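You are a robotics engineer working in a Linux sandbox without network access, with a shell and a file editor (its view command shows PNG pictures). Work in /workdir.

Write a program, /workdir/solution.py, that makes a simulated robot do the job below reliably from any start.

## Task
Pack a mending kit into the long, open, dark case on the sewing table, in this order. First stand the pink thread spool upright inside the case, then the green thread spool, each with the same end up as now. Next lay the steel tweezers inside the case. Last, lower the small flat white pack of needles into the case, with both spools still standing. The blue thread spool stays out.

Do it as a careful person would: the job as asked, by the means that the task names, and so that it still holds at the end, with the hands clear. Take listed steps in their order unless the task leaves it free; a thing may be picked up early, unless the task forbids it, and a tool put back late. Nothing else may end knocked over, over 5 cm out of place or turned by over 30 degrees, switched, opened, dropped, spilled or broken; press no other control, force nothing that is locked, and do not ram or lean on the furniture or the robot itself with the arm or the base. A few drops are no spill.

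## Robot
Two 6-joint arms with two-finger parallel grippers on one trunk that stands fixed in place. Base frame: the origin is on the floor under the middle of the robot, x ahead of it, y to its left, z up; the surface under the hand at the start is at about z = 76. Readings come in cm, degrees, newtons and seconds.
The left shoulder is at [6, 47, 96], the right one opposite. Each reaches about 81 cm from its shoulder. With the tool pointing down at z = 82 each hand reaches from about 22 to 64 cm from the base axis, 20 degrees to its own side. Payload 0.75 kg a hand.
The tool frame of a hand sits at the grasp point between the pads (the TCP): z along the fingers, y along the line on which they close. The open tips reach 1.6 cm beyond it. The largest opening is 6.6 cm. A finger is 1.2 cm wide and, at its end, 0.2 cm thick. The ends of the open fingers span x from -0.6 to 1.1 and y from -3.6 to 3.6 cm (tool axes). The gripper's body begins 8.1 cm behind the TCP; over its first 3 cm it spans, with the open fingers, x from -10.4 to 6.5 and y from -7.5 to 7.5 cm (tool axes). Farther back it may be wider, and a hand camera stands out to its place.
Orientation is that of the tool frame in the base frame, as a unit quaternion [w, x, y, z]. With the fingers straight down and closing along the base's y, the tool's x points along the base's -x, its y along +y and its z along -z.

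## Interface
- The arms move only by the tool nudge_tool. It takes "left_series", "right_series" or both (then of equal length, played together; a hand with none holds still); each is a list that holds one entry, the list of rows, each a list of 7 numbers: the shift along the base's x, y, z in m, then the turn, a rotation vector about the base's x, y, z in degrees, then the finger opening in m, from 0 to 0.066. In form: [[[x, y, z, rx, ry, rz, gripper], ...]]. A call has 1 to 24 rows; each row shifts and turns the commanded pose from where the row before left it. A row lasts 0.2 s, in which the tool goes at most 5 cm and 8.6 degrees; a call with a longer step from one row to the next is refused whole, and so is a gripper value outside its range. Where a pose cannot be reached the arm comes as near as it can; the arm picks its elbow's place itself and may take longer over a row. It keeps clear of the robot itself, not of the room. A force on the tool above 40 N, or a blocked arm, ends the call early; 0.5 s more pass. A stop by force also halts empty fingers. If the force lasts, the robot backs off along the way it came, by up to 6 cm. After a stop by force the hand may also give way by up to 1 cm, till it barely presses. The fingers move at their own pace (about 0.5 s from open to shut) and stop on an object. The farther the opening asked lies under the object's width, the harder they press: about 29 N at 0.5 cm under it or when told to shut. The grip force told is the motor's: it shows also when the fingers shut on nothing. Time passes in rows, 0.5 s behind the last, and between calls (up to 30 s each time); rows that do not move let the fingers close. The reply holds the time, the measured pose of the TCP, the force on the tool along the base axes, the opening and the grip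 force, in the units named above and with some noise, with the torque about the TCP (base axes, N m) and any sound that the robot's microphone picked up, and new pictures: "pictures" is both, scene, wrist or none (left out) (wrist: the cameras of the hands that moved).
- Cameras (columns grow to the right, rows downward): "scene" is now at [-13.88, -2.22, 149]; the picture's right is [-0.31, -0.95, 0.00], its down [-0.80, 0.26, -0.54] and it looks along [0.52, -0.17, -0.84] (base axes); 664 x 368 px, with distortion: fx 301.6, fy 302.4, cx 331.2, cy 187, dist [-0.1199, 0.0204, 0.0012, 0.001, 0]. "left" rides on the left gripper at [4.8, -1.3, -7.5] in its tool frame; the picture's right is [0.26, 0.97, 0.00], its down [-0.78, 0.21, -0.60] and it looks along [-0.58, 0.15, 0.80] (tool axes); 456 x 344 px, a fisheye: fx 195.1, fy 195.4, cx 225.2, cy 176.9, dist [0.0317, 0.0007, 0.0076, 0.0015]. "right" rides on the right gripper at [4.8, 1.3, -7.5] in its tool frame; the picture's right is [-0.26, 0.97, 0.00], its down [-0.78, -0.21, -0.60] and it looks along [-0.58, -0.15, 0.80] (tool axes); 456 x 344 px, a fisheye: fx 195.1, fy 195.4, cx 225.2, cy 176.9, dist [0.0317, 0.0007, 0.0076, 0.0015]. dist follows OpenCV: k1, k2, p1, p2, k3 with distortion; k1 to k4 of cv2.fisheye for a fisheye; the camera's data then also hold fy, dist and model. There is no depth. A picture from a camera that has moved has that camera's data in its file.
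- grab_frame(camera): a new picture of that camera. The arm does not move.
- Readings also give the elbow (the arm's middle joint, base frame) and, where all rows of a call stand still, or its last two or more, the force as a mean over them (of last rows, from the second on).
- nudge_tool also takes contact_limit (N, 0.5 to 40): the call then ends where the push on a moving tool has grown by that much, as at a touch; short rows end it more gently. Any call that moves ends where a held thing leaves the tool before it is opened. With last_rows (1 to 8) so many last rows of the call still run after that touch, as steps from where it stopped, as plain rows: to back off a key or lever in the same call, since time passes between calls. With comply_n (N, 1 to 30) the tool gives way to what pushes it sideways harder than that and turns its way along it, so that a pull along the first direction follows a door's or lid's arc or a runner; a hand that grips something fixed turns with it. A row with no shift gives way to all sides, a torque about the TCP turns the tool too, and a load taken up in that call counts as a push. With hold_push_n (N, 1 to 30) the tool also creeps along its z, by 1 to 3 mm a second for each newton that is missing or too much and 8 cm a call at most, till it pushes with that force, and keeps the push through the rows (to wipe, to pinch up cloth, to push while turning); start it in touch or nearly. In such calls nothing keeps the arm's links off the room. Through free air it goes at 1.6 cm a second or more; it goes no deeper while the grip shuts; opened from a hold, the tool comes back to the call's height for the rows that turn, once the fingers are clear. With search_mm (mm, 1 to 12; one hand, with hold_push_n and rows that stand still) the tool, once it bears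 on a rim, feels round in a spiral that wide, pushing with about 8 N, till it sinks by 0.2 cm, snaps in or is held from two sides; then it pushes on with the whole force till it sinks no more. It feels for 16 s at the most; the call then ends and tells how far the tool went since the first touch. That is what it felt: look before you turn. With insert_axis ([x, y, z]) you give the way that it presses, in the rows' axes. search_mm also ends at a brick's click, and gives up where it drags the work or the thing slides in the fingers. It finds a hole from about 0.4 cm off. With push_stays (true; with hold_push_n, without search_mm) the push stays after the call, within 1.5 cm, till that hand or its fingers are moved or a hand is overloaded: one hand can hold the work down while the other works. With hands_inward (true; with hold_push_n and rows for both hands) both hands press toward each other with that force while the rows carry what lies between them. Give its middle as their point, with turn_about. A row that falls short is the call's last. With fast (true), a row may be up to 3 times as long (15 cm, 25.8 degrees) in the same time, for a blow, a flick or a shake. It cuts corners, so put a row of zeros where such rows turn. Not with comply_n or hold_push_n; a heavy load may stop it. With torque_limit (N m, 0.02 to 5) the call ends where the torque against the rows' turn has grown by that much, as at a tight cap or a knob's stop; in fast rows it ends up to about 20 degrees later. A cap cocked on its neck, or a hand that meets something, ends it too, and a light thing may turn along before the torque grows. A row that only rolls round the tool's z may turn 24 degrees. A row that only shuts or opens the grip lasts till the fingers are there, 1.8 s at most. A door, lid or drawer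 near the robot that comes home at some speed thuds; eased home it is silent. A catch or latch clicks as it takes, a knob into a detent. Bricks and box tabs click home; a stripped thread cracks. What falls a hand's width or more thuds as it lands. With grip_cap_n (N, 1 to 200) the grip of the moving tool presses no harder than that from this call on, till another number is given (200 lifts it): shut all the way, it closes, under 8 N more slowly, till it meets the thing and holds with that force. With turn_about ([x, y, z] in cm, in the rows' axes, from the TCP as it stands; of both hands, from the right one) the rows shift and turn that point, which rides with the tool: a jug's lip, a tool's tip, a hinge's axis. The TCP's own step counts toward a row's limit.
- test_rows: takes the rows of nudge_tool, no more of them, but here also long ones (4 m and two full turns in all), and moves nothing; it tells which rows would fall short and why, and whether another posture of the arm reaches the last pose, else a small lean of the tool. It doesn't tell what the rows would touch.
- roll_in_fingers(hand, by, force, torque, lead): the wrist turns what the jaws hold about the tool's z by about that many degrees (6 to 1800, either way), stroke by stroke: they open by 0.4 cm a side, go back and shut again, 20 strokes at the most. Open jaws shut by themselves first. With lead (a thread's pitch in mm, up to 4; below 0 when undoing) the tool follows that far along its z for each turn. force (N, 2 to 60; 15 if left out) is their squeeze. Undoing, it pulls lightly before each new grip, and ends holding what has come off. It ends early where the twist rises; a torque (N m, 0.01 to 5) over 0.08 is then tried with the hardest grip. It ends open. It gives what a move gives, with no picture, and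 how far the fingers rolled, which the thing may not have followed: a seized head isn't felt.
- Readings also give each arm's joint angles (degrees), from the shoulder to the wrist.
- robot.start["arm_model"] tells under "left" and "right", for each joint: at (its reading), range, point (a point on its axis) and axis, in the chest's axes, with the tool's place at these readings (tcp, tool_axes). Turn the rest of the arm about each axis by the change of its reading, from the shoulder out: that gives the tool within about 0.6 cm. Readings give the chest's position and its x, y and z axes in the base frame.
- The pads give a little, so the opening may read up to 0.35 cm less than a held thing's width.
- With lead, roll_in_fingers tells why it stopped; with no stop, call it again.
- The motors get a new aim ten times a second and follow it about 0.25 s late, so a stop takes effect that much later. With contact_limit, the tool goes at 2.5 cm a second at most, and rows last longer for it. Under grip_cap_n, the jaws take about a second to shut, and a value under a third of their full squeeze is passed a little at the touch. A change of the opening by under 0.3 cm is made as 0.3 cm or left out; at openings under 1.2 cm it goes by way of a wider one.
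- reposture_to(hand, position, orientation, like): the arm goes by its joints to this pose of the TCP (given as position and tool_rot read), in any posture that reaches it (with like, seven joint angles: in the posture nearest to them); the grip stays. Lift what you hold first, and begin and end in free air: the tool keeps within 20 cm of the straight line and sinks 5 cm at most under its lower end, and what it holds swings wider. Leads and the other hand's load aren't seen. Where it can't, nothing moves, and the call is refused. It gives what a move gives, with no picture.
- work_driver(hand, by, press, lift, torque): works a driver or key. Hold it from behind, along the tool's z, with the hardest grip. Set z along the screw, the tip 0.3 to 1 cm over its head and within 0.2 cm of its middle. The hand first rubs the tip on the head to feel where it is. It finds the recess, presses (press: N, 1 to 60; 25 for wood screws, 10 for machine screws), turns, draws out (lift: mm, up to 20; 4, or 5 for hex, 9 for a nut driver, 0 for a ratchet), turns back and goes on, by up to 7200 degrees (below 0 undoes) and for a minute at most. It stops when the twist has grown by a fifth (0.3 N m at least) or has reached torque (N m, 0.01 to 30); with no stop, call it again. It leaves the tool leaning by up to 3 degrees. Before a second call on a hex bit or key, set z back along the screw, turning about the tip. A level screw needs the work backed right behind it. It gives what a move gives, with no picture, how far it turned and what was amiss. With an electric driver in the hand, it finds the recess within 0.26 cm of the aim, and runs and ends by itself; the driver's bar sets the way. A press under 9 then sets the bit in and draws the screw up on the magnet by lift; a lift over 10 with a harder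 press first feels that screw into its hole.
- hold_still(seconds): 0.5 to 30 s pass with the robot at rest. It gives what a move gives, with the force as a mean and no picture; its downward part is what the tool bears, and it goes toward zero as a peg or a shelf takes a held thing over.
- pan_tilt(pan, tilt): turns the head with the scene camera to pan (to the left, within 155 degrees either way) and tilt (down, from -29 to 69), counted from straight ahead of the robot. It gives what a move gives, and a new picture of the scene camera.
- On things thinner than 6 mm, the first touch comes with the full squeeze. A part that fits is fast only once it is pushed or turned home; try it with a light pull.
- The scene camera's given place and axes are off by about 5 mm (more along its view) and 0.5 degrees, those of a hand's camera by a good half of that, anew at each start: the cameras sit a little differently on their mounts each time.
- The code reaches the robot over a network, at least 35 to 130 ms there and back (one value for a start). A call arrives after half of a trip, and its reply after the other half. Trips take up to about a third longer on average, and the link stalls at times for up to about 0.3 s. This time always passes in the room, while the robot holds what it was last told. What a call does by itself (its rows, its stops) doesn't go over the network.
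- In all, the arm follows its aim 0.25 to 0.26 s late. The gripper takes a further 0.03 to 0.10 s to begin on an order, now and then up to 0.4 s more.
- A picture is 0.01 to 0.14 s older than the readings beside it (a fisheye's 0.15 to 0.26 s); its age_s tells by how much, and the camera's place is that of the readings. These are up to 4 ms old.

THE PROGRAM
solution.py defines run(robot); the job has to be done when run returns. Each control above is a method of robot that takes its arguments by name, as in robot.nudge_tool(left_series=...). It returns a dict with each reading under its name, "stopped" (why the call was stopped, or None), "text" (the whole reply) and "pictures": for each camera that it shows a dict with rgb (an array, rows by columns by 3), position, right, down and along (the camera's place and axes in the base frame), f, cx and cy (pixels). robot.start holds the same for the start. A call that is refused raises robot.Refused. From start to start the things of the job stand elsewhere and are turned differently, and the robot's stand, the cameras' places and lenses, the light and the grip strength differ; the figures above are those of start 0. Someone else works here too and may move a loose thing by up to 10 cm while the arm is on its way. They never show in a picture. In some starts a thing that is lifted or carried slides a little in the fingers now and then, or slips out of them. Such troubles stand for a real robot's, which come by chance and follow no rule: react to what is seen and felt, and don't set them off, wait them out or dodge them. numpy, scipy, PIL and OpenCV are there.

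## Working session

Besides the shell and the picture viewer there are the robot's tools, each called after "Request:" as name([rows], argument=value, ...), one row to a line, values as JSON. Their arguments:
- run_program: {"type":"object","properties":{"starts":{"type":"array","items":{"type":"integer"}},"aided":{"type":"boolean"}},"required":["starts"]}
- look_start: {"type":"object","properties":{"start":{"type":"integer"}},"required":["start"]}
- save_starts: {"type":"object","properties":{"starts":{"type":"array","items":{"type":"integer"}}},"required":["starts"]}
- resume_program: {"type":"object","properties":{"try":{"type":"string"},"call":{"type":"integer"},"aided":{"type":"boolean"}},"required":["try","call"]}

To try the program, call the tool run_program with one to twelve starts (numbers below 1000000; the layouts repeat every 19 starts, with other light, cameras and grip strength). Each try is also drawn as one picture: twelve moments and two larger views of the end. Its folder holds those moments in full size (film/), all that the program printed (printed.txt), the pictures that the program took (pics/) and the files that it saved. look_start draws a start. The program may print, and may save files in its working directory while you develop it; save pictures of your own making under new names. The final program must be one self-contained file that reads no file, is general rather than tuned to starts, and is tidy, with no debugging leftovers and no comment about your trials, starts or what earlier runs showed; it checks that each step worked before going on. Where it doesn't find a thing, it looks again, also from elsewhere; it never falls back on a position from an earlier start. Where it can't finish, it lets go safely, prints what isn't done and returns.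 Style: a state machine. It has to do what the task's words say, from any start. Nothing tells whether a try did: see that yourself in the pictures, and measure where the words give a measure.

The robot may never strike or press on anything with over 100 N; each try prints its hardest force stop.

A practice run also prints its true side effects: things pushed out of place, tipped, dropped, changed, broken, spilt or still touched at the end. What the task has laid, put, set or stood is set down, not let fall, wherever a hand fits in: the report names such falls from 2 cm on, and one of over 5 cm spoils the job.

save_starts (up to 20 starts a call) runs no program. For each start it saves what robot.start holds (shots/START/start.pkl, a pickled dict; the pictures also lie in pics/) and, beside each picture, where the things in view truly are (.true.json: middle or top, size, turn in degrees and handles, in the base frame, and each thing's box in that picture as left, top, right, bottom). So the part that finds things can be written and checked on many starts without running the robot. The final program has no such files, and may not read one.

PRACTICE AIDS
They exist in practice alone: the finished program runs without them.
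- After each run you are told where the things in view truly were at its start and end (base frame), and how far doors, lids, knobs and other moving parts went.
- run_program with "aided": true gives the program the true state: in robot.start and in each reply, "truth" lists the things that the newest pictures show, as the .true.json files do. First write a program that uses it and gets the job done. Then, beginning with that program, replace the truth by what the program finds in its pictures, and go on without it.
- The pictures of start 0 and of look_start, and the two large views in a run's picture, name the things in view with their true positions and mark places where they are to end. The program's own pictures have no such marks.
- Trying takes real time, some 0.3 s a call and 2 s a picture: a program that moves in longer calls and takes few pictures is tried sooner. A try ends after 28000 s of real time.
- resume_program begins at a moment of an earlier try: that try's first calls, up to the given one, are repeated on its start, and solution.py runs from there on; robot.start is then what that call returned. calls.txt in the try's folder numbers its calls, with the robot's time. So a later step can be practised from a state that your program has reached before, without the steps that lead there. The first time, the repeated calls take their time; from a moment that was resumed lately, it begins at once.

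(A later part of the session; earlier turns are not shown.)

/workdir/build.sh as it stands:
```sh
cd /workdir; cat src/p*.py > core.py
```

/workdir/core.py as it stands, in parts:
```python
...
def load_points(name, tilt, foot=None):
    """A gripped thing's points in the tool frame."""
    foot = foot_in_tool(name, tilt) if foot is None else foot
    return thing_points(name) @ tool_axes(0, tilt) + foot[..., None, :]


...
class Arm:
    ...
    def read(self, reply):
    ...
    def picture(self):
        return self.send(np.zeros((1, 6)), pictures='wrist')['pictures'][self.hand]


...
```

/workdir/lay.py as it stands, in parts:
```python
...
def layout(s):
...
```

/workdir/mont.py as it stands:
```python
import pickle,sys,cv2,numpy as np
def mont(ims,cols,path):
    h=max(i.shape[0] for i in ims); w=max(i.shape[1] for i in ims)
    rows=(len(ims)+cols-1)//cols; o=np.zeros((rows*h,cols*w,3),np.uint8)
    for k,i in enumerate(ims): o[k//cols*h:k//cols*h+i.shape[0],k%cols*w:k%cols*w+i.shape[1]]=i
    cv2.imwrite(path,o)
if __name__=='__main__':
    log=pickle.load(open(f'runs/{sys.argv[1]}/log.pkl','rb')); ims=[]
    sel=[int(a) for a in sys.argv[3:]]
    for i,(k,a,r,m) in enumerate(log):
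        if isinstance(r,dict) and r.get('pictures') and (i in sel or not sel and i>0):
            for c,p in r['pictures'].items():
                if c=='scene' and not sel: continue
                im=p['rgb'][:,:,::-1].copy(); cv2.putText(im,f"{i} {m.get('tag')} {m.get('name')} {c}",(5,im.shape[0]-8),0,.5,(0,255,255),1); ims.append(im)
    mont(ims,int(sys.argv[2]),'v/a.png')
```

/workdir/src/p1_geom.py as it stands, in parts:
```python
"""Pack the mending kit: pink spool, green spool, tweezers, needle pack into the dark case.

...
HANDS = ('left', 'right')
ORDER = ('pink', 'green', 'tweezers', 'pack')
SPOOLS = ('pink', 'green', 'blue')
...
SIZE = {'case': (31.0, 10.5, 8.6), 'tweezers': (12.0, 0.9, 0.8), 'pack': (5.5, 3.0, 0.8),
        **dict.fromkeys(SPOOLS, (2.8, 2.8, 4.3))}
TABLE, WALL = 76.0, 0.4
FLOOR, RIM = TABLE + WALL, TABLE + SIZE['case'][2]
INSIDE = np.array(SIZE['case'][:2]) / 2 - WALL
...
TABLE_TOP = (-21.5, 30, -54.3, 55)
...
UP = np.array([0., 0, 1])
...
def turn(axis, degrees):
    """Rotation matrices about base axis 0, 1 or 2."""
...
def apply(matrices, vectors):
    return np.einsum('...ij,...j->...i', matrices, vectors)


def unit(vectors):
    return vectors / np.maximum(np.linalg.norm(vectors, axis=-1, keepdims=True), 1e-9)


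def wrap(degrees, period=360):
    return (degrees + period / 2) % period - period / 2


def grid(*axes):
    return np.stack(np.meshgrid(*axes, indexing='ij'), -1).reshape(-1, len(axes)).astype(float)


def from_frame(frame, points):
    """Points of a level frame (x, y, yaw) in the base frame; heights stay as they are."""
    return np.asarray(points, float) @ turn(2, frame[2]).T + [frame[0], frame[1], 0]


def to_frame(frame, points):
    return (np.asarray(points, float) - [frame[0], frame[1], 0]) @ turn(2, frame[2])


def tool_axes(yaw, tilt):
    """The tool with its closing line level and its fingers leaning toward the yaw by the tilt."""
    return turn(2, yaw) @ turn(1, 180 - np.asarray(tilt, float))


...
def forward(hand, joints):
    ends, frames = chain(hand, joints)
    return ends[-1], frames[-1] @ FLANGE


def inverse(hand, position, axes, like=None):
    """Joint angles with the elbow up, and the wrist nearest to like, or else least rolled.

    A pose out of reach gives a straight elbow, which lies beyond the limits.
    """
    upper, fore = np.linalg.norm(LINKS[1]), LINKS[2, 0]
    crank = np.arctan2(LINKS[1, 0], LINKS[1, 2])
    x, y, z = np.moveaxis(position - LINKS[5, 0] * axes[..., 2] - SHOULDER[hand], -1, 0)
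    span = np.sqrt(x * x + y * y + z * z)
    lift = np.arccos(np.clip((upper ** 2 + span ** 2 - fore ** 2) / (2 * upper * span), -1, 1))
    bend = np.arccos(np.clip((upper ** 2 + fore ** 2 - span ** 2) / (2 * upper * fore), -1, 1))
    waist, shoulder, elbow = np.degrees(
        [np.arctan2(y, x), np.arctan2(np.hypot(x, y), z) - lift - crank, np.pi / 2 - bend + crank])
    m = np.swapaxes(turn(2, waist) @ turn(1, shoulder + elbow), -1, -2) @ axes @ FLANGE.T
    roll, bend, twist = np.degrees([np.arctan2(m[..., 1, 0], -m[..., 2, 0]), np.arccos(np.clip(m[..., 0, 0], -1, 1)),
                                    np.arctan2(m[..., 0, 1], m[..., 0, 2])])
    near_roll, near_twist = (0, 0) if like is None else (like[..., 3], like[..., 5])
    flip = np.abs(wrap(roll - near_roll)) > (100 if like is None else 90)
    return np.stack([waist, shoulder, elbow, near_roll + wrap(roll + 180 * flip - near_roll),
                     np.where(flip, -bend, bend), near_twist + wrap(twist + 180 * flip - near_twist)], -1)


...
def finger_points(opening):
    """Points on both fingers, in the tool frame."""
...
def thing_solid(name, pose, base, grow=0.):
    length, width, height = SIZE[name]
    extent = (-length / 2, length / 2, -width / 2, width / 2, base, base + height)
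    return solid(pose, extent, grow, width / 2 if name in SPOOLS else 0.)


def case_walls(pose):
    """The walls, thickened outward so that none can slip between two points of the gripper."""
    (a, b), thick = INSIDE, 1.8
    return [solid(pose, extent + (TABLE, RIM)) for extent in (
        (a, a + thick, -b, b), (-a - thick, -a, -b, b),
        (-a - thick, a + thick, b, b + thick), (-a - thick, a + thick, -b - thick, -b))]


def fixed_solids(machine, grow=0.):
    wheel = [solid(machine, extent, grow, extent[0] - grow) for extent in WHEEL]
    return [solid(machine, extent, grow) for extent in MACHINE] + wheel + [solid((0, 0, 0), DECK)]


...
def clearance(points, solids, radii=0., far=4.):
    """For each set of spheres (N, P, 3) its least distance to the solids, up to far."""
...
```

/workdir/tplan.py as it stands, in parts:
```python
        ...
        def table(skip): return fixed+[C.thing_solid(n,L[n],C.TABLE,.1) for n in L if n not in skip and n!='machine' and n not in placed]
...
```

View /workdir/v/a.png

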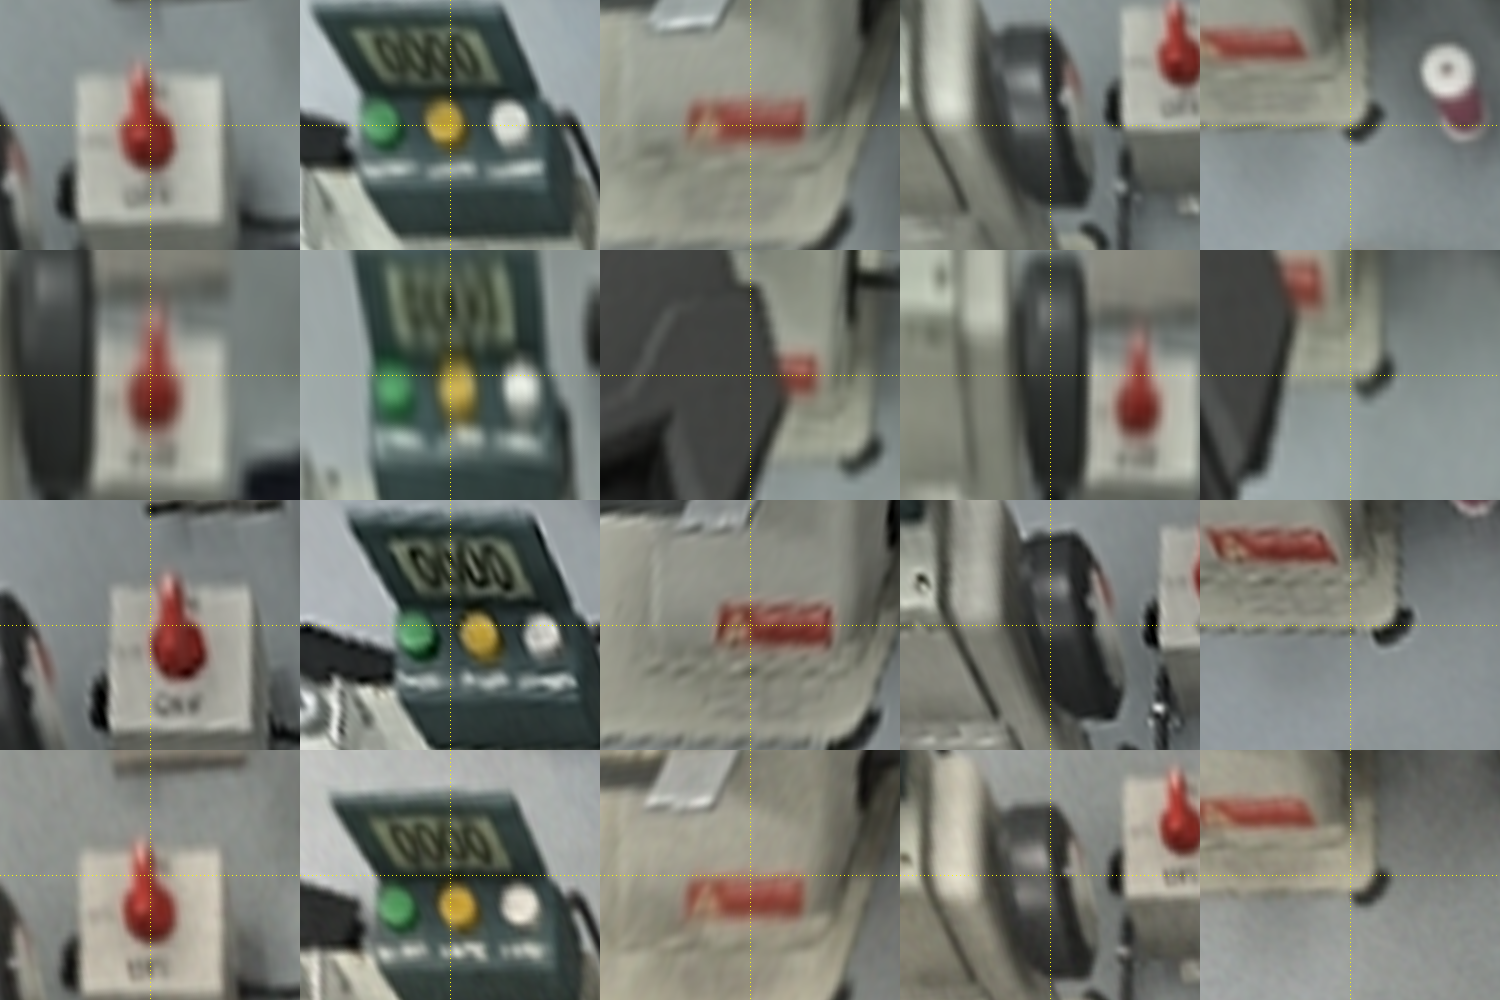

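```bash
cd /workdir
cat > src/p3_see.py <<'E'

# ------------------------------------------------------------------------------------------ seeing

# A tint is a set of weights on the logarithms of red, green and blue. Across the edge of a thing it
# falls by 1 or more, whatever the exposure and the colour cast.
LIGHT, WARM, GREEN, BLUE = np.array([[1 / 3, 1 / 3, 1 / 3], [1, -0.5, -0.5], [-0.5, 1, -0.5], [-0.5, -0.5, 1]])
WHITE, WOOD = LIGHT / 0.25 + WARM / 0.3, (WARM - BLUE) / 0.7

# An outline is a list of strokes. Each has a point on an edge, the edge's direction, a point to either side,
# a tint, and the normals of two faces: the edge shows where just one of them is turned to the camera.
POINT, ALONG, INNER, OUTER, TINT, FACE_A, FACE_B = range(7)


def strokes(points, along, outward, tint, depths, faces=(UP, -UP)):
    points, outward = np.asarray(points, float), unit(np.asarray(outward, float))
    return np.stack(np.broadcast_arrays(points, along, points - depths[0] * outward, points + depths[1] * outward,
                                        tint, *faces), -2)


def paired(half, signs):
    """The strokes, each followed by its mirror image."""
    mirrored = half * signs
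    mirrored[:, TINT] = half[:, TINT]
    return np.stack([half, mirrored], 1).reshape(-1, 7, 3)


def arc(centre, radius, angles, tint, depths):
    outward = turn(2, angles) @ [1, 0, 0]
    return strokes(centre + radius * outward, np.cross(UP, outward), outward, tint, depths)


def spool_outline(top, thread):
    """The top flange and the sides of the thread, for a camera toward the spool's x."""
    heights = np.array([0.8, 1.5, 2.2, 2.9])
    past_top = np.c_[heights - 4.3, 0 * heights, 0 * heights + 1.4]
    return np.vstack([paired(arc(4.3 * UP, 1.4, np.arange(0, 180, 22.5), top, (0.4, 0.45)), [-1, -1, 1]),
                      paired(strokes(grid([0], [1.15], heights), UP, [0, 1, 0], thread, (0.5, 0.55), (UP, past_top)),
                             [1, -1, 1])])


def tweezers_outline():
    x, tint = np.linspace(-5.4, 4.6, 11), WARM / 0.04 + LIGHT / 1.5
    half = np.interp(x, (1.8, 3.5, 6), (0.45, 0.33, 0.03))
    sides = strokes(np.c_[x, half, 0 * x + 0.55], np.c_[0 * x + 1, np.gradient(half, x), 0 * x], [0, 1, 0], tint,
                    (np.minimum(half, 0.33)[:, None], 0.55))
    ends = strokes([[-6, 0.15, 0.45], [5.8, 0, 0.6]], [0, 1, 0], [[-1, 0, 0], [1, 0, 0]], tint, (0.7, 0.7))
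    return paired(np.vstack([sides, ends]), [1, -1, 1])


def pack_outline():
    length, width, height = SIZE['pack']
    return paired(np.vstack([
        strokes(grid(np.linspace(-2.3, 2.3, 6), [width / 2], [height]), [1, 0, 0], [0, 1, 0], WHITE, (0.22, 0.45)),
        strokes(grid([length / 2], np.linspace(-1.1, 1.1, 4), [height]), [0, 1, 0], [1, 0, 0], WHITE, (0.22, 0.45))]),
        [-1, -1, 1])


def case_outline():
    (length, width, height), tint, depths = SIZE['case'], -LIGHT / 0.7, (1., 1.)
    x, y, _ = np.eye(3)
    parts = []
    for level, face in ((height, UP), (0, -UP)):
        parts += [strokes(grid(np.linspace(-14, 14, 11), [width / 2], [level]), x, y, tint, depths, (face, y)),
                  strokes(grid([length / 2], np.linspace(-3.9, 3.9, 5), [level]), y, x, tint, depths, (face, x))]
    return paired(np.vstack(parts), [-1, -1, 1])


KNOB = np.array([16.5, -5.3, 82.4])


def machine_outline():
    """The red knob, the three keys, and the red label on the pillar."""
    around, depths, label = np.arange(0, 360, 45), (0.6, 0.6), WARM / 0.4
    keys = [arc(np.array([2.6, y, 102.7]), 1.15, around, tint, depths)
            for y, tint in ((7.5, LIGHT / 0.5), (11.4, WOOD), (15.2, GREEN / 0.2))]
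    return np.vstack(keys + [
        arc(KNOB, 1.6, np.linspace(50, 310, 10), WARM / 0.5, depths),
        strokes(grid([-5.4], (7.2, 9.2, 11.2), [79.3]), [0, 1, 0], UP, label, depths),
        strokes(grid([-5.4], (7.2, 9.2, 11.2), [77.0]), [0, 1, 0], -UP, label, depths),
        strokes(grid([-5.4], [6.2], (77.7, 78.6)), UP, [0, -1, 0], label, depths)])


def finger_outline(opening):
    """Three edges of each finger, in the tool frame."""
    parts = []
    for start, end, shares, outward in (
            ((0.86, 0.03, 1.6), (-0.105, 0.03, 1.6), np.linspace(0.25, 0.75, 3), (0, -1, 1)),
            ((-0.105, 0.03, 1.6), (-1.59, 0.03, -5.5), np.linspace(0.05, 0.6, 7), (-1, -1, 0)),
            ((0.86, 0.21, 1.6), (1.81, 2.13, -3), np.linspace(0.05, 0.7, 7), (1, 1, 1))):
        along = np.subtract(end, start)
        points = start + shares[:, None] * along + [0, opening / 2, 0]
        parts.append(strokes(points, unit(along), outward, -LIGHT / 0.8, (0.2, 0.2)))
    return paired(np.vstack(parts), [1, -1, 1])


OUTLINES = {'machine': machine_outline(), 'case': case_outline(), 'tweezers': tweezers_outline(),
            'pack': pack_outline(), 'pink': spool_outline(WHITE, (WARM - GREEN) / 0.45),
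            'green': spool_outline(WOOD, GREEN / 0.25), 'blue': spool_outline(WOOD, BLUE / 0.3)}
# The steps of a search along a thing, across it and in yaw.
STRIDES = {'machine': (0.6, 0.6, 3), 'case': (1.3, 1.3, 6), 'tweezers': (1.2, 0.35, 4), 'pack': (0.45, 0.45, 12),
           **dict.fromkeys(SPOOLS, (0.4, 0.4, 180))}


def frame_of(position, axes):
    """Homogeneous matrices."""
    frames = np.zeros(np.broadcast_shapes(np.shape(position)[:-1], np.shape(axes)[:-2]) + (4, 4))
    frames[..., :3, :3], frames[..., :3, 3], frames[..., 3, 3] = axes, position, 1
    return frames


def error_frame(errors):
    """The frames of small errors: three shifts, then a rotation vector."""
    return frame_of(errors[..., :3], Rotation.from_rotvec(errors[..., 3:], degrees=True).as_matrix())


def placed(frames, points):
    """The points (K, 3) of each frame (N, 4, 4), as (3, N, K)."""
    rows = np.swapaxes(frames[:, :3], 0, 1).reshape(-1, 4).astype(np.float32)
    return (rows @ np.c_[points, np.ones(len(points))].T.astype(np.float32)).reshape(3, len(frames), -1)


def blocked(eye, points, solids):
    """True where a solid lies between the eye and a point (3, ...)."""
    hidden = np.zeros(points.shape[1:], bool)
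    for box in solids:
        axes = turn(2, box[3])
        start, half = (eye - box[:3]) @ axes, box[4:7]
        rays = axes.T @ (points.reshape(3, -1) - eye[:, None]) + 1e-9
        near, far = (-half - start)[:, None] / rays, (half - start)[:, None] / rays
        enter, leave = np.minimum(near, far).max(0), np.maximum(near, far).min(0)
        hidden |= ((enter < leave) & (enter < 1) & (enter > 0)).reshape(hidden.shape)
    return hidden


def climb(score, starts, steps, rng, rounds=5):
    """Improve the best of the starts by shrinking random steps. Returns the best of all, and its score."""
    pool, scores = starts, score(starts)
    for spread in np.geomspace(1, 0.2, rounds):
        best = np.argsort(-scores)[:24]
        children = np.repeat(pool[best], 12, 0)
        children += spread * rng.normal(size=(len(children), len(steps))) @ steps
        pool, scores = np.vstack([pool[best], children]), np.r_[scores[best], score(children)]
    return pool[np.argmax(scores)], scores.max()


class View:
    """One picture. Things are given to it as frames in the camera's axes."""

    def __init__(self, picture, arm=None):
        self.lens, self.hand = picture, arm and arm.hand
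        axes = Rotation.from_matrix(np.column_stack([picture[key] for key in ('right', 'down', 'along')]))
        self.mount = frame_of(np.array(picture['position'], float), axes.as_matrix())
        self.whole = np.log(cv2.GaussianBlur(picture['rgb'].astype(np.float32), (0, 0), 0.8) + 12)
        self.range = 160
        if arm:
            self.joints, self.opening, self.range = arm.joints, arm.opening, 55
            self.mount = np.linalg.inv(frame_of(arm.position, arm.axes)) @ self.mount
            rows, columns = np.indices(self.whole.shape[:2])
            self.whole[(np.hypot(columns - picture['cx'], rows - picture['cy']) > 218) | (rows > 312)] = np.nan
        self.clear = self.whole

    def cover(self, tool, hulls):
        """Leave out what lies behind these convex sets of points on the tool."""
        mask = np.zeros(self.whole.shape[:2], np.uint8)
        for points in hulls:
            pixels = self.project(placed(tool[None], points))[0]
            cv2.fillConvexPoly(mask, cv2.convexHull(pixels.round().astype(np.int32)), 1)
        self.clear = np.where(cv2.dilate(mask, np.ones((7, 7), np.uint8))[..., None], np.float32('nan'), self.whole)

    def project(self, points):
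        x, y, z = points
        k = [float(value) for value in self.lens['dist']]
        if self.lens['model'] == 'fisheye':
            radius = np.sqrt(x * x + y * y) + 1e-6
            angle = np.minimum(np.arctan2(radius, z), 1.6)
            square = angle * angle
            scale = angle * (1 + square * (k[0] + square * (k[1] + square * (k[2] + square * k[3])))) / radius
            x, y = x * scale, y * scale
        else:
            z = np.maximum(z, 0.5 * np.sqrt(x * x + y * y) + 1e-6)
            a, b = x / z, y / z
            square = a * a + b * b
            scale = 1 + square * (k[0] + square * (k[1] + square * k[4])) + 2 * k[2] * b + 2 * k[3] * a
            x, y = a * scale + k[3] * square, b * scale + k[2] * square
        return np.stack([x * self.lens['f'] + self.lens['cx'], y * self.lens['fy'] + self.lens['cy']], -1)

    def colours(self, pixels, on_tool=False):
        return cv2.remap(self.whole if on_tool else self.clear, pixels.astype(np.float32, copy=False), None,
                         cv2.INTER_LINEAR, borderValue=(np.nan,) * 3)

    def showing(self, outline, frames):
        """Which strokes are edges for this camera."""
        eyes = -np.einsum('nji,nj->ni', frames[:, :3, :3], frames[:, :3, 3]).astype(np.float32)
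        a, b = (eyes @ outline[:, face].T.astype(np.float32) > np.sum(outline[:, face] * outline[:, POINT], 1)
                for face in (FACE_A, FACE_B))
        return a != b

    def contrasts(self, outline, frames, on_tool=False):
        """How well each stroke matches in each frame, from -1 to 1; nan where it is out of the picture."""
        inner, outer = (self.colours(self.project(placed(frames, outline[:, side])), on_tool) for side in (INNER, OUTER))
        steps, tint = inner - outer, outline[:, TINT].astype(np.float32)
        return np.clip(sum(steps[..., k] * tint[:, k] for k in range(3)), -1, 1)

    def edges(self, outline, frame, reach, on_tool=False):
        """For the strokes that have an edge within reach pixels: their points, its pixel and its normal."""
        pixels, ahead, outer = (self.project(placed(frame[None], points))[0] for points in (
            outline[:, POINT], outline[:, POINT] + 0.05 * outline[:, ALONG], outline[:, OUTER]))
        normals = unit(ahead - pixels)[:, ::-1] * [1, -1]
        normals *= np.sign(np.sum(normals * (outer - pixels), 1, keepdims=True))
        offsets = np.arange(-reach - 2, reach + 2.1, 0.5)
        colours = self.colours(pixels[:, None] + offsets[:, None] * normals[:, None], on_tool)
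        profiles = apply(colours, outline[:, TINT])
        falls, offsets = np.nan_to_num(profiles[:, :-6] - profiles[:, 6:], nan=-9), offsets[3:-3]
        before, peak, after = falls[:, :-2], falls[:, 1:-1], falls[:, 2:]
        merit = np.minimum(peak, 1.2) * np.exp(-0.5 * (offsets[1:-1] / reach) ** 2)
        merit *= (peak >= before) & (peak > after) & (peak > 0.3) & (np.minimum(before, after) > -9)
        found = np.flatnonzero(merit.max(1) > 0)
        best = merit[found].argmax(1)
        before, peak, after = (values[found, best] for values in (before, peak, after))
        shifts = offsets[best + 1] + 0.25 * (before - after) / (before - 2 * peak + after)
        return outline[found, POINT], pixels[found] + shifts[:, None] * normals[found], normals[found]


# The unknowns, with how far each may be off at first. An arm has an offset on each joint, a slack that changes
# as it travels, and an error in its camera's mount. A thing has x, y and yaw, or in the fingers the x and z of its
# foot and the tilt of the grip.
SLACK = np.array([0.15, 0.15, 0.15, 0.4, 0.4, 0.4])
SPREADS = {'scene': (0.5, 0.5, 0.8, 0.6, 0.6, 0.6), **dict.fromkeys(OUTLINES, (5, 5, 20)),
           **{(hand, part): spread for hand in HANDS for part, spread in (
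               ('joints', (0.8, 0.8, 0.8, 2.5, 2.2, 3.5)), ('slack', SLACK), ('mount', (0.25,) * 3 + (0.3,) * 3))}}
SLOTS = {key: slice(end - len(spread), end)
         for (key, spread), end in zip(SPREADS.items(), np.cumsum([len(spread) for spread in SPREADS.values()]))}
CONFIRMED, DISCOVERED = 0.4, 0.55


class World:
    """Where things, tools and cameras truly are: one Kalman filter, fed with the edges in the pictures."""

    def __init__(self, rng):
        self.rng = rng
        self.cov = np.diag(np.concatenate(list(SPREADS.values())) ** 2)
        self.mean = np.zeros(len(self.cov))
        self.known = set()
        self.held = self.holder = None
        self.heading = 0        # 180 if the held thing points against the hold's yaw
        self.travelled = dict.fromkeys(HANDS, 0.)

    # What is known

    def pose(self, name):
        return self.mean[SLOTS[name]].copy()

    def inside(self, poses):
        """Whether each place is within the case."""
        if 'case' not in self.known:
            return np.zeros(np.shape(poses)[:-1], bool)
        return np.all(np.abs(to_frame(self.pose('case'), poses)[..., :2]) < INSIDE, axis=-1)

    def in_case(self, name):
        return name in self.known and name not in ('case', self.held) and self.inside(self.pose(name))

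    def spot(self, name):
        x, y, yaw = self.pose(name)
        return np.array([x, y, FLOOR if self.in_case(name) else TABLE, yaw])

    def foot(self, name):
        return np.insert(self.pose(name)[:2], 1, 0) if name == self.held else None

    def held_tilt(self):
        return self.pose(self.held)[2]

    def load(self):
        return load_points(self.held, self.held_tilt(), self.foot(self.held)) if self.held else None

    def loose(self, without=()):
        return [name for name in SIZE if name in self.known and name not in ('case', self.held, *without)]

    def solids(self, without=(), open_case=False):
        found = fixed_solids(self.pose('machine'), 0.3)
        found += [thing_solid(name, self.pose(name), self.spot(name)[2], 0.12) for name in self.loose(without)]
        if 'case' in self.known and 'case' not in without:
            found += case_walls(self.pose('case')) if open_case else [thing_solid('case', self.pose('case'), TABLE, 0.1)]
        return found

    def screens(self, name):
        """The solids that can hide a thing."""
        if name in ('machine', 'fingers', self.held):
            return []
        found = fixed_solids(self.pose('machine'))
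        found += [thing_solid(other, self.pose(other), self.spot(other)[2])
                  for other in self.loose([name]) if other in SPOOLS]
        return found + (case_walls(self.pose('case'), WALL) if name != 'case' and 'case' in self.known else [])

    def as_read(self, hand, position, axes, like):
        """The joint readings at which the tool truly has this pose."""
        frame = frame_of(position, axes) @ np.linalg.inv(error_frame(self.mean[SLOTS[hand, 'slack']]))
        return inverse(hand, frame[:3, 3], frame[:3, :3], like) - self.mean[SLOTS[hand, 'joints']]

    # Frames, for many states at once

    def tools(self, hand, joints, states):
        frames = frame_of(*forward(hand, joints + states[:, SLOTS[hand, 'joints']]))
        return frames @ error_frame(states[:, SLOTS[hand, 'slack']])

    def cameras(self, view, states, on_tool=False):
        mounts = view.mount @ error_frame(states[:, SLOTS[(view.hand, 'mount') if view.hand else 'scene']])
        return mounts if on_tool or not view.hand else self.tools(view.hand, view.joints, states) @ mounts

    def frames(self, name, poses):
        """The frames of a thing at these poses: in the base frame, or if it is held in the tool frame."""
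        if name == self.held:
            axes = np.swapaxes(tool_axes(0, poses[:, 2]), 1, 2) @ turn(2, self.heading)
            return frame_of(np.insert(poses[:, :2], 1, 0, axis=1), axes)
        heights = {'machine': 0., 'case': TABLE}.get(name, TABLE + WALL * self.inside(poses))
        return frame_of(np.c_[poses[:, :2], heights + 0 * poses[:, 0]], turn(2, poses[:, 2]))

    def relative(self, view, name, states, poses=None):
        """The frames of a thing, or of the fingers, in the camera's axes."""
        to_camera = np.linalg.inv(self.cameras(view, states, name in ('fingers', self.held)))
        if name == 'fingers':
            return to_camera
        return to_camera @ self.frames(name, states[:, SLOTS[name]] if poses is None else poses)

    @staticmethod
    def facing(name, frames):
        """Frames that turn a spool's outline toward the camera."""
        if name not in SPOOLS:
            return np.eye(4)[None]
        x, y, _ = -np.einsum('nji,nj->in', frames[:, :3, :3], frames[:, :3, 3])
        return frame_of(np.zeros(3), turn(2, np.degrees(np.arctan2(y, x))))

    # Matching outlines

    def match(self, view, name, states, poses=None, screens=()):
        """For each state or pose: the contrast of each stroke, nan if it is hidden, and which are edges."""
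        outline = finger_outline(view.opening) if name == 'fingers' else OUTLINES[name]
        frames = self.relative(view, name, states, poses)
        if name in SPOOLS:
            frames = frames @ self.facing(name, frames)
        showing = view.showing(outline, frames)
        contrasts = view.contrasts(outline, frames, name in ('fingers', self.held))
        contrasts[~showing] = np.nan
        if len(screens):
            camera = self.cameras(view, states[:1])[0]
            contrasts[blocked(camera[:3, 3], placed(camera @ frames, outline[:, POINT]), screens)] = np.nan
        return contrasts, showing

    def score(self, view, name, states, poses=None, screens=()):
        """How well a thing matches, up to 1. What is mostly hidden cannot match well."""
        contrasts, showing = self.match(view, name, states, poses, screens)
        seen = ~np.isnan(contrasts)
        if name in ORDER + SPOOLS:
            contrasts = np.fmin(contrasts[:, ::2], contrasts[:, 1::2]).repeat(2, 1)
        least = {'case': 0.4, 'fingers': 1}.get(name, 0.65) * showing.sum(1)
        return np.where(seen, contrasts, 0).sum(1) / np.maximum(seen.sum(1), np.maximum(least, 1))

    def share_in_view(self, view, name, state):
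        contrasts, showing = self.match(view, name, state[None], None, self.screens(name))
        near = np.linalg.norm(self.relative(view, name, state[None])[0, :3, 3]) < view.range
        return near * np.sum(~np.isnan(contrasts)) / max(showing.sum(), 1)

    def align(self, view, state, key, names):
        """The state with one camera's errors changed so that these things match best."""
        slot = SLOTS[key]
        root = np.linalg.cholesky(self.cov[slot, slot]).T

        def score(draws):
            states = np.tile(state, (len(draws), 1))
            states[:, slot] += draws @ root
            return sum((2 if name == 'case' else 1) * self.score(view, name, states) for name in names) \
                - 0.01 * np.sum(draws ** 2, 1)

        aligned = state.copy()
        aligned[slot] += climb(score, self.rng.normal(0, 1.2, (4000, 6)), 0.3 * np.eye(6), self.rng, 7)[0] @ root
        return aligned

    def candidates(self, view, name, state, centre, radius):
        """A grid of poses on the table, within the radius and the camera's range."""
        along, across, turning = STRIDES[name]
        eye = self.cameras(view, state[None])[0, :3, 3]
        offsets = grid(np.arange(-radius, radius, along), np.arange(-radius, radius, across), [0])
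        offsets = offsets[np.linalg.norm(offsets, axis=1) < radius]
        x0, x1, y0, y1 = TABLE_TOP
        for yaw in np.arange(0, 180, turning):
            points = from_frame((*centre[:2], yaw), offsets)
            x, y, _ = to_frame(self.pose('machine'), points).T
            in_range = np.linalg.norm(points + TABLE * UP - eye, axis=1) < view.range
            poses = points[in_range & (x > x0) & (x < x1) & (y > y0) & (y < y1)] + yaw * UP
            yield from np.array_split(poses, len(poses) // 20000 + 1) if len(poses) else ()

    def knob_candidates(self, view, state):
        """Poses of the machine that put its knob on something red."""
        points = grid(np.arange(20, 120, 0.6), np.arange(-110, 110, 0.6), KNOB[2:])
        pixels = view.project(placed(np.linalg.inv(self.cameras(view, state[None])), points))
        redness = np.concatenate([view.colours(part)[0] for part in np.array_split(pixels, 4, 1)]) @ (WARM + BLUE / 3)
        points = points[np.argsort(-np.nan_to_num(redness))[:500]]
        for yaw in np.arange(0, 360, STRIDES['machine'][2]):
            yield (points - turn(2, yaw) @ KNOB) * [1, 1, 0] + yaw * UP

    def free(self, name, poses):
        """Whether the thing could be at these poses, for the machine and the other things."""
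        if name in ('machine', self.held):
            return np.ones(len(poses), bool)
        others = fixed_solids(self.pose('machine'))
        if name in SPOOLS:
            others += [thing_solid(other, self.pose(other), TABLE, 1) for other in self.loose([name]) if other in SPOOLS]
        middles = self.frames(name, poses)[:, None, :3, 3] + [0, 0, 0.1]
        return clearance(middles, others) > 0

    def search(self, view, name, state, batches, centre=None):
        """The pose that matches best, from the best of the batches, and its score. Ties go to the centre."""
        def score(poses):
            scores = self.score(view, name, state[None], poses, screens) - ~self.free(name, poses)
            return scores if centre is None else scores - 0.06 * np.tanh(np.linalg.norm(
                (poses - centre) * [0.5, 0.5, 0.05 * (name not in SPOOLS or name == self.held)], axis=1))

        screens, starts = self.screens(name), []
        for poses in batches:
            starts.append(poses[np.argsort(-self.score(view, name, state[None], poses))[:600 if name in SPOOLS else 40]])
        if not starts:
            return centre, 0.
        starts = np.vstack(starts)
        if name == 'tweezers' and len(starts) > 40:
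            starts = np.vstack([starts, starts + 180 * UP])
        return climb(score, starts, np.diag([0.25, 0.25, 3.]) * (1.5 if name == 'case' else 1), self.rng)

    def locate(self, view, name, state, wanted):
        """Where a thing is in the picture, or None: first where it should be, then round about."""
        expected = self.pose(name)
        if name == self.held:
            pose, score = self.search(view, name, state, [expected + self.rng.normal(size=(1500, 3)) * [0.5, 0.5, 8]], expected)
            return pose if score > DISCOVERED else None
        if name not in self.known:
            pose, score = self.search(view, name, state, self.knob_candidates(view, state) if name == 'machine' else
                                      self.candidates(view, name, state, self.pose('machine'), 62))
            self.debug(name, 'new', pose, score)
            return pose if score > DISCOVERED else None
        share = self.share_in_view(view, name, state)
        if share < 0.25 and not wanted:
            return None
        near, near_score = self.search(view, name, state, [expected + self.rng.normal(size=(400, 3)) * [0.4, 0.4, 2]], expected)
        far, far_score = near, 0
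        if near_score < 0.85 and name != 'machine' and (wanted or share > 0.6 or name == 'case'):
            far, far_score = self.search(view, name, state, self.candidates(view, name, state, expected, 12))
        self.debug(name, share, near, near_score, far, far_score)
        if far_score > max(DISCOVERED, near_score + 0.12):
            return far
        return near if near_score > CONFIRMED else None

    def debug(self, *a):
        pass

    # Updates

    def reset(self, name, pose, spread):
        slot = SLOTS[name]
        self.cov[slot], self.cov[:, slot] = 0, 0
        self.cov[slot, slot], self.mean[slot] = np.diag(np.square(spread)), pose
        self.known.add(name)

    def loosen(self, key, spread):
        self.cov[SLOTS[key], SLOTS[key]] += np.diag(np.square(spread))

    def age(self, arm):
        """Forget an arm's slack by as much as the arm has travelled."""
        slot, keep = SLOTS[arm.hand, 'slack'], np.exp((self.travelled[arm.hand] - arm.travelled - 0.5) / 30)
        self.travelled[arm.hand] = arm.travelled
        self.mean[slot] *= keep
        self.cov[slot] *= keep
        self.cov[:, slot] *= keep
        self.loosen((arm.hand, 'slack'), SLACK * np.sqrt(1 - keep ** 2))

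    def around(self, state):
        """The state, and a small step from it along each unknown."""
        return state + 0.05 * np.eye(len(state) + 1, len(state), -1)

    def surprise(self, view, name, state, pose):
        """By how many standard deviations a thing's place in the picture differs from the expected one."""
        ends = [[0, 0, 0]] if name in SPOOLS else [[-SIZE[name][0] / 2, 0, 0], [SIZE[name][0] / 2, 0, 0]]
        expected = placed(self.relative(view, name, self.around(self.mean)), ends).transpose(1, 0, 2).reshape(-1, 3 * len(ends))
        gap = placed(self.relative(view, name, state[None], pose[None]), ends).ravel() - expected[0]
        slopes = (expected[1:] - expected[0]) / 0.05
        noise = (0.5 if name == 'case' else 0.25) + 0.002 * np.linalg.norm(expected[0]) + 0.3 * (name == 'tweezers')
        return np.sqrt(gap @ np.linalg.solve(slopes.T @ self.cov @ slopes + noise ** 2 * np.eye(len(gap)), gap))

    def measure(self, view, name, state, reach):
        """The edges of a thing within reach (cm, but no less than two pixels) of where the state puts them."""
        outline = finger_outline(view.opening) if name == 'fingers' else OUTLINES[name].copy()
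        frame = self.relative(view, name, state[None])[0]
        outline = outline[~np.isnan(self.match(view, name, state[None], None, self.screens(name))[0][0])]
        outline[:, :TINT] = outline[:, :TINT] @ self.facing(name, frame[None])[0, :3, :3].T
        if not len(outline):
            return (np.zeros((0, 3)),) * 3
        scale = view.lens['f'] / np.linalg.norm(placed(frame[None], outline[:, POINT]), axis=0).mean()
        pixels = np.ceil(max(2, reach * scale * (3 if name == 'case' else 1)))
        return view.edges(outline, frame, pixels, name in ('fingers', self.held))

    def fit(self, view, names, state):
        """Update the filter with the edges of these things, starting from a state that nearly fits them."""
        for reach, tolerance in ((0.35, 6), (0.25, 3), (0.15, 2), (0.1, 1.5)):
            found = {name: self.measure(view, name, state, reach) for name in names}
            found = {name: edges for name, edges in found.items() if len(edges[0]) > 3}
            if not found:
                return
            for _ in range(3):
                rows = []
                for name, (points, pixels, normals) in found.items():
                    seen = placed(self.relative(view, name, self.around(state)), points)
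                    misses = np.sum((view.project(seen) - pixels) * normals, -1)
                    blur = np.hypot(0.7, (0.15 if name == 'machine' else 0.04) * view.lens['f'] / np.linalg.norm(seen[:, 0], axis=0))
                    weights = 1 / np.hypot(blur, misses[0] / tolerance)
                    block = np.c_[(misses[1:] - misses[0]).T / 0.05, misses[0]] * weights[:, None]
                    # All edges of a thing may lie too far out or in by the same half pixel or so.
                    total = weights @ weights
                    rows.append(block - np.outer(weights, weights @ block) / total * (1 - (1 + 0.4 * total) ** -0.5))
                slopes, misses = np.vstack(rows)[:, :-1], np.vstack(rows)[:, -1]
                gain = np.linalg.solve(slopes @ self.cov @ slopes.T + np.eye(len(misses)), slopes @ self.cov).T
                state = self.mean + gain @ (slopes @ (state - self.mean) - misses)
        cov = self.cov - gain @ slopes @ self.cov
        self.mean, self.cov = state, (cov + cov.T) / 2

    def prepare(self, picture, arm):
        """The view of a picture. A hand camera's mount is fitted to the fingers, which are then left out."""
        view = View(picture, arm)
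        if not arm:
            self.loosen('scene', (0.05, 0.05, 0.05, 0.1, 0.1, 0.1))
            return view
        self.age(arm)
        mount = arm.hand, 'mount'
        if self.holder is not arm and arm.opening > 2:
            unsure = np.diag(self.cov)[SLOTS[mount]][:3].max() > 0.1 ** 2
            self.fit(view, ['fingers'], self.align(view, self.mean, mount, ['fingers']) if unsure else self.mean)
        levels = finger_points(arm.opening).reshape(-1, 2, 5, 3)
        hulls = [levels[k:k + 2, side].reshape(-1, 3) for k in range(len(levels) - 1) for side in (0, 1)]
        if self.holder is arm:
            hulls.append(np.vstack([self.load(), self.load() + 0.8 * tool_axes(0, self.held_tilt())[2]]))
        view.cover(self.relative(view, 'fingers', self.mean[None])[0], hulls)
        return view

    def look(self, picture, arm=None, wanted=()):
        """Take in a picture, with a wider search for the wanted things. Returns the things that it shows."""
        view = self.prepare(picture, arm)
        state, seen = self.mean.copy(), []
        if arm:
            turns = self.tools(arm.hand, arm.joints, self.rng.multivariate_normal(self.mean, self.cov, 100))[:, :3, :3]
            anchors = [name for name in ['case'] + self.loose() if name in self.known]
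            if turns.std(0).max() > np.radians(1.3) and anchors:
                state = self.align(view, state, (arm.hand, 'joints'), anchors)
        for name in ('machine', 'case', 'green', 'blue', 'pink', 'pack', 'tweezers'):
            if name == 'machine' and arm or name != 'machine' and 'machine' not in self.known \
                    or name == self.held and arm is not self.holder or name not in (*self.known, *wanted):
                continue
            pose = self.locate(view, name, state, name in wanted)
            if pose is None:
                continue
            if name in SPOOLS and name != self.held:
                pose[2] = 0
            if name in self.known and name != self.held:
                pose[2] = self.pose(name)[2] + wrap(pose[2] - self.pose(name)[2], 180 if name in ('case', 'pack') else 360)
            if name not in self.known or name not in ('machine', self.held) and self.surprise(view, name, state, pose) > 3.5:
                self.moved(name, pose, state)
            state[SLOTS[name]] = pose
            seen.append(name)
        self.fit(view, seen, state)
        return seen

    def moved(self, name, pose, state):
        """A thing is at a new place. What is in the case goes with it."""
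        self.debug(name, 'MOVED', pose - self.pose(name) if name in self.known else None)
        for other in self.loose() if name == 'case' else ():
            if self.in_case(other):
                x, y, _ = from_frame(pose, to_frame(self.pose('case'), self.pose(other)))
                state[SLOTS[other]] = x, y, self.pose(other)[2] + pose[2] - self.pose('case')[2]
                self.reset(other, state[SLOTS[other]], (1, 1, 5))
        self.reset(name, pose, SPREADS[name])

    def take(self, name, arm):
        """The arm has gripped the thing."""
        self.age(arm)
        tool = self.tools(arm.hand, arm.joints, self.mean[None])[0]
        frame = np.linalg.inv(tool) @ self.frames(name, self.pose(name)[None])[0]
        tilt = np.degrees(np.arctan2(-frame[0, 2], -frame[2, 2]))
        self.held, self.holder, self.heading = name, arm, 180 * (frame[1, 1] < 0)
        self.reset(name, (frame[0, 3], frame[2, 3], tilt), (0.3, 0.3, 3))

    def release(self):
        """The held thing is no longer in the fingers: it is to be looked for under them."""
        name, arm = self.held, self.holder
        self.age(arm)
        frame = self.tools(arm.hand, arm.joints, self.mean[None])[0] @ self.frames(name, self.pose(name)[None])[0]
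        self.held = self.holder = None
        self.reset(name, (*frame[:2, 3], np.degrees(np.arctan2(-frame[0, 1], frame[1, 1]))), (0.4, 0.4, 5))
        self.loosen('case', (0.15, 0.15, 0.5))
E
python - <<'E'
s=open('/workdir/src/p1_geom.py').read()
s=s.replace('''def case_walls(pose):
    """The walls, thickened outward so that none can slip between two points of the gripper."""
    (a, b), thick = INSIDE, 1.8
''','''def case_walls(pose, thick=1.8):
    """The walls, thickened outward so that none can slip between two points of the gripper."""
    a, b = INSIDE
''')
open('/workdir/src/p1_geom.py','w').write(s)
E
sh build.sh
cat > t1.py <<'E'
# scene-camera detection on the saved start pictures and the survey pictures
import sys,pickle,time,glob,numpy as np,core as C,lay
np.set_printoptions(precision=1,suppress=True,linewidth=170,sign=' ')
ALL=('machine','case','green','blue','pink','pack','tweezers')
def one(tag,s,pic):
    W=C.World(np.random.default_rng(0)); sc={}
    def dbg(n,*a):
        if isinstance(a[0],str) and a[0]=='new': sc[n]=a[2]
    W.debug=dbg; t=time.time(); seen=W.look(pic,None,ALL); L=lay.layout(s); o=f'{tag:12s} {time.time()-t:.0f}s'
    for n in ALL:
        if n not in sc: continue
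        o+=f' |{n[:3]} {sc[n]:.2f}'
        if n in seen and n in L:
            d=W.pose(n)-L[n]; d[2]=C.wrap(d[2],180)*(n not in C.SPOOLS)
            if n=='machine': ref=d[:2]
            o+=' %4.1f %4.1f'%tuple(d[:2]-(ref if n!='machine' else 0))+(' %2.0f'%d[2] if n not in C.SPOOLS else '')
        else: o+=' ---- ----'+'   '*(n not in C.SPOOLS)
    print(o,flush=True)
for a in sys.argv[1:]:
    if '_' in a:
        log=pickle.load(open(f'runs/{a}/log.pkl','rb')); one(a,int(a.split('start')[1]),[l[2]['pictures']['scene'] for l in log if l[0]=='pan_tilt'][0])
    else: one(a,int(a),pickle.load(open(f'shots/{a}/start.pkl','rb'))['pictures']['scene'])
E
cat two.sh; bash two.sh t1.py "009_start0 010_start17 010_start2" "010_start9 010_start12 010_start3"
```

```text
export OMP_NUM_THREADS=1 OPENBLAS_NUM_THREADS=1
cd /workdir; python $1 $2 > /tmp/a.txt 2>&1 & python $1 $3 > /tmp/b.txt 2>&1; wait; cat /tmp/a.txt /tmp/b.txt
009_start0   4s |mac 0.95  0.3  0.2 -1 |cas 1.00 -0.0 -0.1  0 |gre 0.80 -0.4  0.1 |blu 0.79 -0.3  0.1 |pin 0.99 -0.1 -0.0 |pac 1.00 -0.1 -0.1  1 |twe 0.85 -0.1  0.0 -0
010_start17  4s |mac 0.96  0.1  0.1 -1 |cas 1.00 -0.0 -0.2 -0 |gre 0.75 -0.5 -0.1 |blu 0.80 -0.5 -0.2 |pin 1.00 -0.2 -0.1 |pac 1.00 -0.1 -0.1 -0 |twe 0.80 -1.3 -1.0  0
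010_start2   3s |mac 0.80  0.5  0.2 -0 |cas 1.00  0.4  0.1 -0 |gre 0.63 -0.2 -0.1 |blu 0.41 ---- ---- |pin 0.89 -0.2 -0.0 |pac 0.69  0.2  0.2  1 |twe 0.54 ---- ----   
010_start9   4s |mac 0.98  0.5 -0.1 -0 |cas 1.00  0.3 -0.2  0 |gre 0.79 -0.3 -0.2 |blu 0.76 -0.2 -0.1 |pin 1.00 -0.0 -0.1 |pac 1.00  0.0 -0.3 -1 |twe 0.68 -0.2 -0.3  1
010_start12  4s |mac 0.97  0.5 -1.1 -1 |cas 0.93 -0.1 -0.1 -1 |gre 0.72 -0.5 -0.1 |blu 0.78 -0.6 -0.2 |pin 0.98 -0.1 -0.1 |pac 1.00 -0.3 -0.1 -2 |twe 0.83 -0.1  0.1 -1
010_start3   4s |mac 0.91 -0.0  0.7 -0 |cas 0.91  0.2 -0.1  0 |gre 0.80 -0.2  0.1 |blu 0.84 -0.1  0.1 |pin 0.99 -0.1  0.0 |pac 1.00  0.2 -0.0 -0 |twe 0.93 -0.3  0.1  1
```

```bash
cd /workdir && cat > t2.py <<'E'
import sys,pickle,time,glob,numpy as np,core as C,lay,cv2
from mont import mont
np.set_printoptions(precision=1,suppress=True,linewidth=200,sign=' ')
ALL=('machine','case','green','blue','pink','pack','tweezers')
C.DISCOVERED=0.3
ims=[]
for a in ('009_start0','010_start2'):
    log=pickle.load(open(f'runs/{a}/log.pkl','rb')); pic=[l[2]['pictures']['scene'] for l in log if l[0]=='pan_tilt'][0]
    W=C.World(np.random.default_rng(0)); W.look(pic,None,ALL); v=C.View(pic)
    for n in ('green','blue','pink','pack','tweezers'):
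        c,s=W.match(v,n,W.mean[None]); print(n,c[0])
        f=W.relative(v,n,W.mean[None]); f=f@W.facing(n,f); o=C.OUTLINES[n]
        P,I,O=[v.project(C.placed(f,o[:,k]))[0] for k in (0,2,3)]; m=P.mean(0).round().astype(int); Z=10;h=16
        im=cv2.resize(pic['rgb'][m[1]-h:m[1]+h,m[0]-h:m[0]+h,::-1],None,fx=Z,fy=Z,interpolation=cv2.INTER_NEAREST)
        for Q,col in((P,(0,255,255)),(I,(0,0,255)),(O,(255,0,0))):
            for q in Q[s[0]]: cv2.circle(im,tuple(((q-m+h+.5)*Z).round().astype(int).tolist()),2,col,-1)
        ims.append(im)
mont(ims,5,'v/a.png')
E
python t2.py
```

```text
green [ 0.6  0.7  0.6  0.7  0.8  0.7  0.8  0.8  0.8  0.8  0.8  0.8  0.8  0.8  0.7  0.6  1.   1.   1.   1.   1.   1.   nan  nan]
blue [ 1.   0.7  1.   0.7  0.8  0.7  0.8  0.7  0.8  0.8  0.8  0.7  0.7  0.8  0.7  1.   1.   1.   1.   1.   1.   1.   nan  nan]
pink [ 1.   1.   1.   1.   1.   1.   1.   1.   1.   1.   1.   1.   1.   1.   1.   1.   1.   1.   1.   1.   0.6  0.6  nan  nan]
pack [ 1.  1.  1.  1.  1.  1.  1.  1.  1.  1.  1.  1.  1.  1.  1.  1.  1.  1.  1.  1.]
tweezers [ 0.4  0.4  0.8  0.8  0.9  0.9  0.7  0.8  0.9  1.   0.9  1.   1.   1.   1.   1.   1.   1.   0.9  1.   0.8  1.   0.6  0.5  0.8  0.8]
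green [ 0.3  0.4  0.4  0.4  0.6  0.5  0.6  0.6  0.6  0.5  0.6  0.6  0.5  0.6  0.5  0.4  0.8  0.8  1.   1.   1.   1.   0.8  0.8]
blue [ 0.6  0.3  0.5  0.3  0.4  0.4  0.3  0.4  0.3  0.4  0.2  0.4  0.2  0.4  0.2  0.5  0.6  0.6  1.   1.   1.   1.   0.3  0.3]
pink [ 0.7  1.   1.   1.   1.   1.   1.   1.   1.   1.   1.   1.   1.   1.   1.   1.   0.7  0.6  0.9  0.9  0.9  0.8  0.6  0.5]
pack [ 0.7  0.7  0.9  0.7  1.   0.7  1.   0.8  1.   0.8  0.8  0.6  0.7  0.6  1.   0.7  0.9  0.7  0.9  0.5]
tweezers [-0.1 -0.2 -0.3 -0.1  0.8 -0.1  0.9  0.4 -0.9  1.   0.1  1.   0.9  1.   1.   1.   0.7  0.5  0.2 -0.1  0.1 -0.1  0.   0.   0.1  0.1]
```

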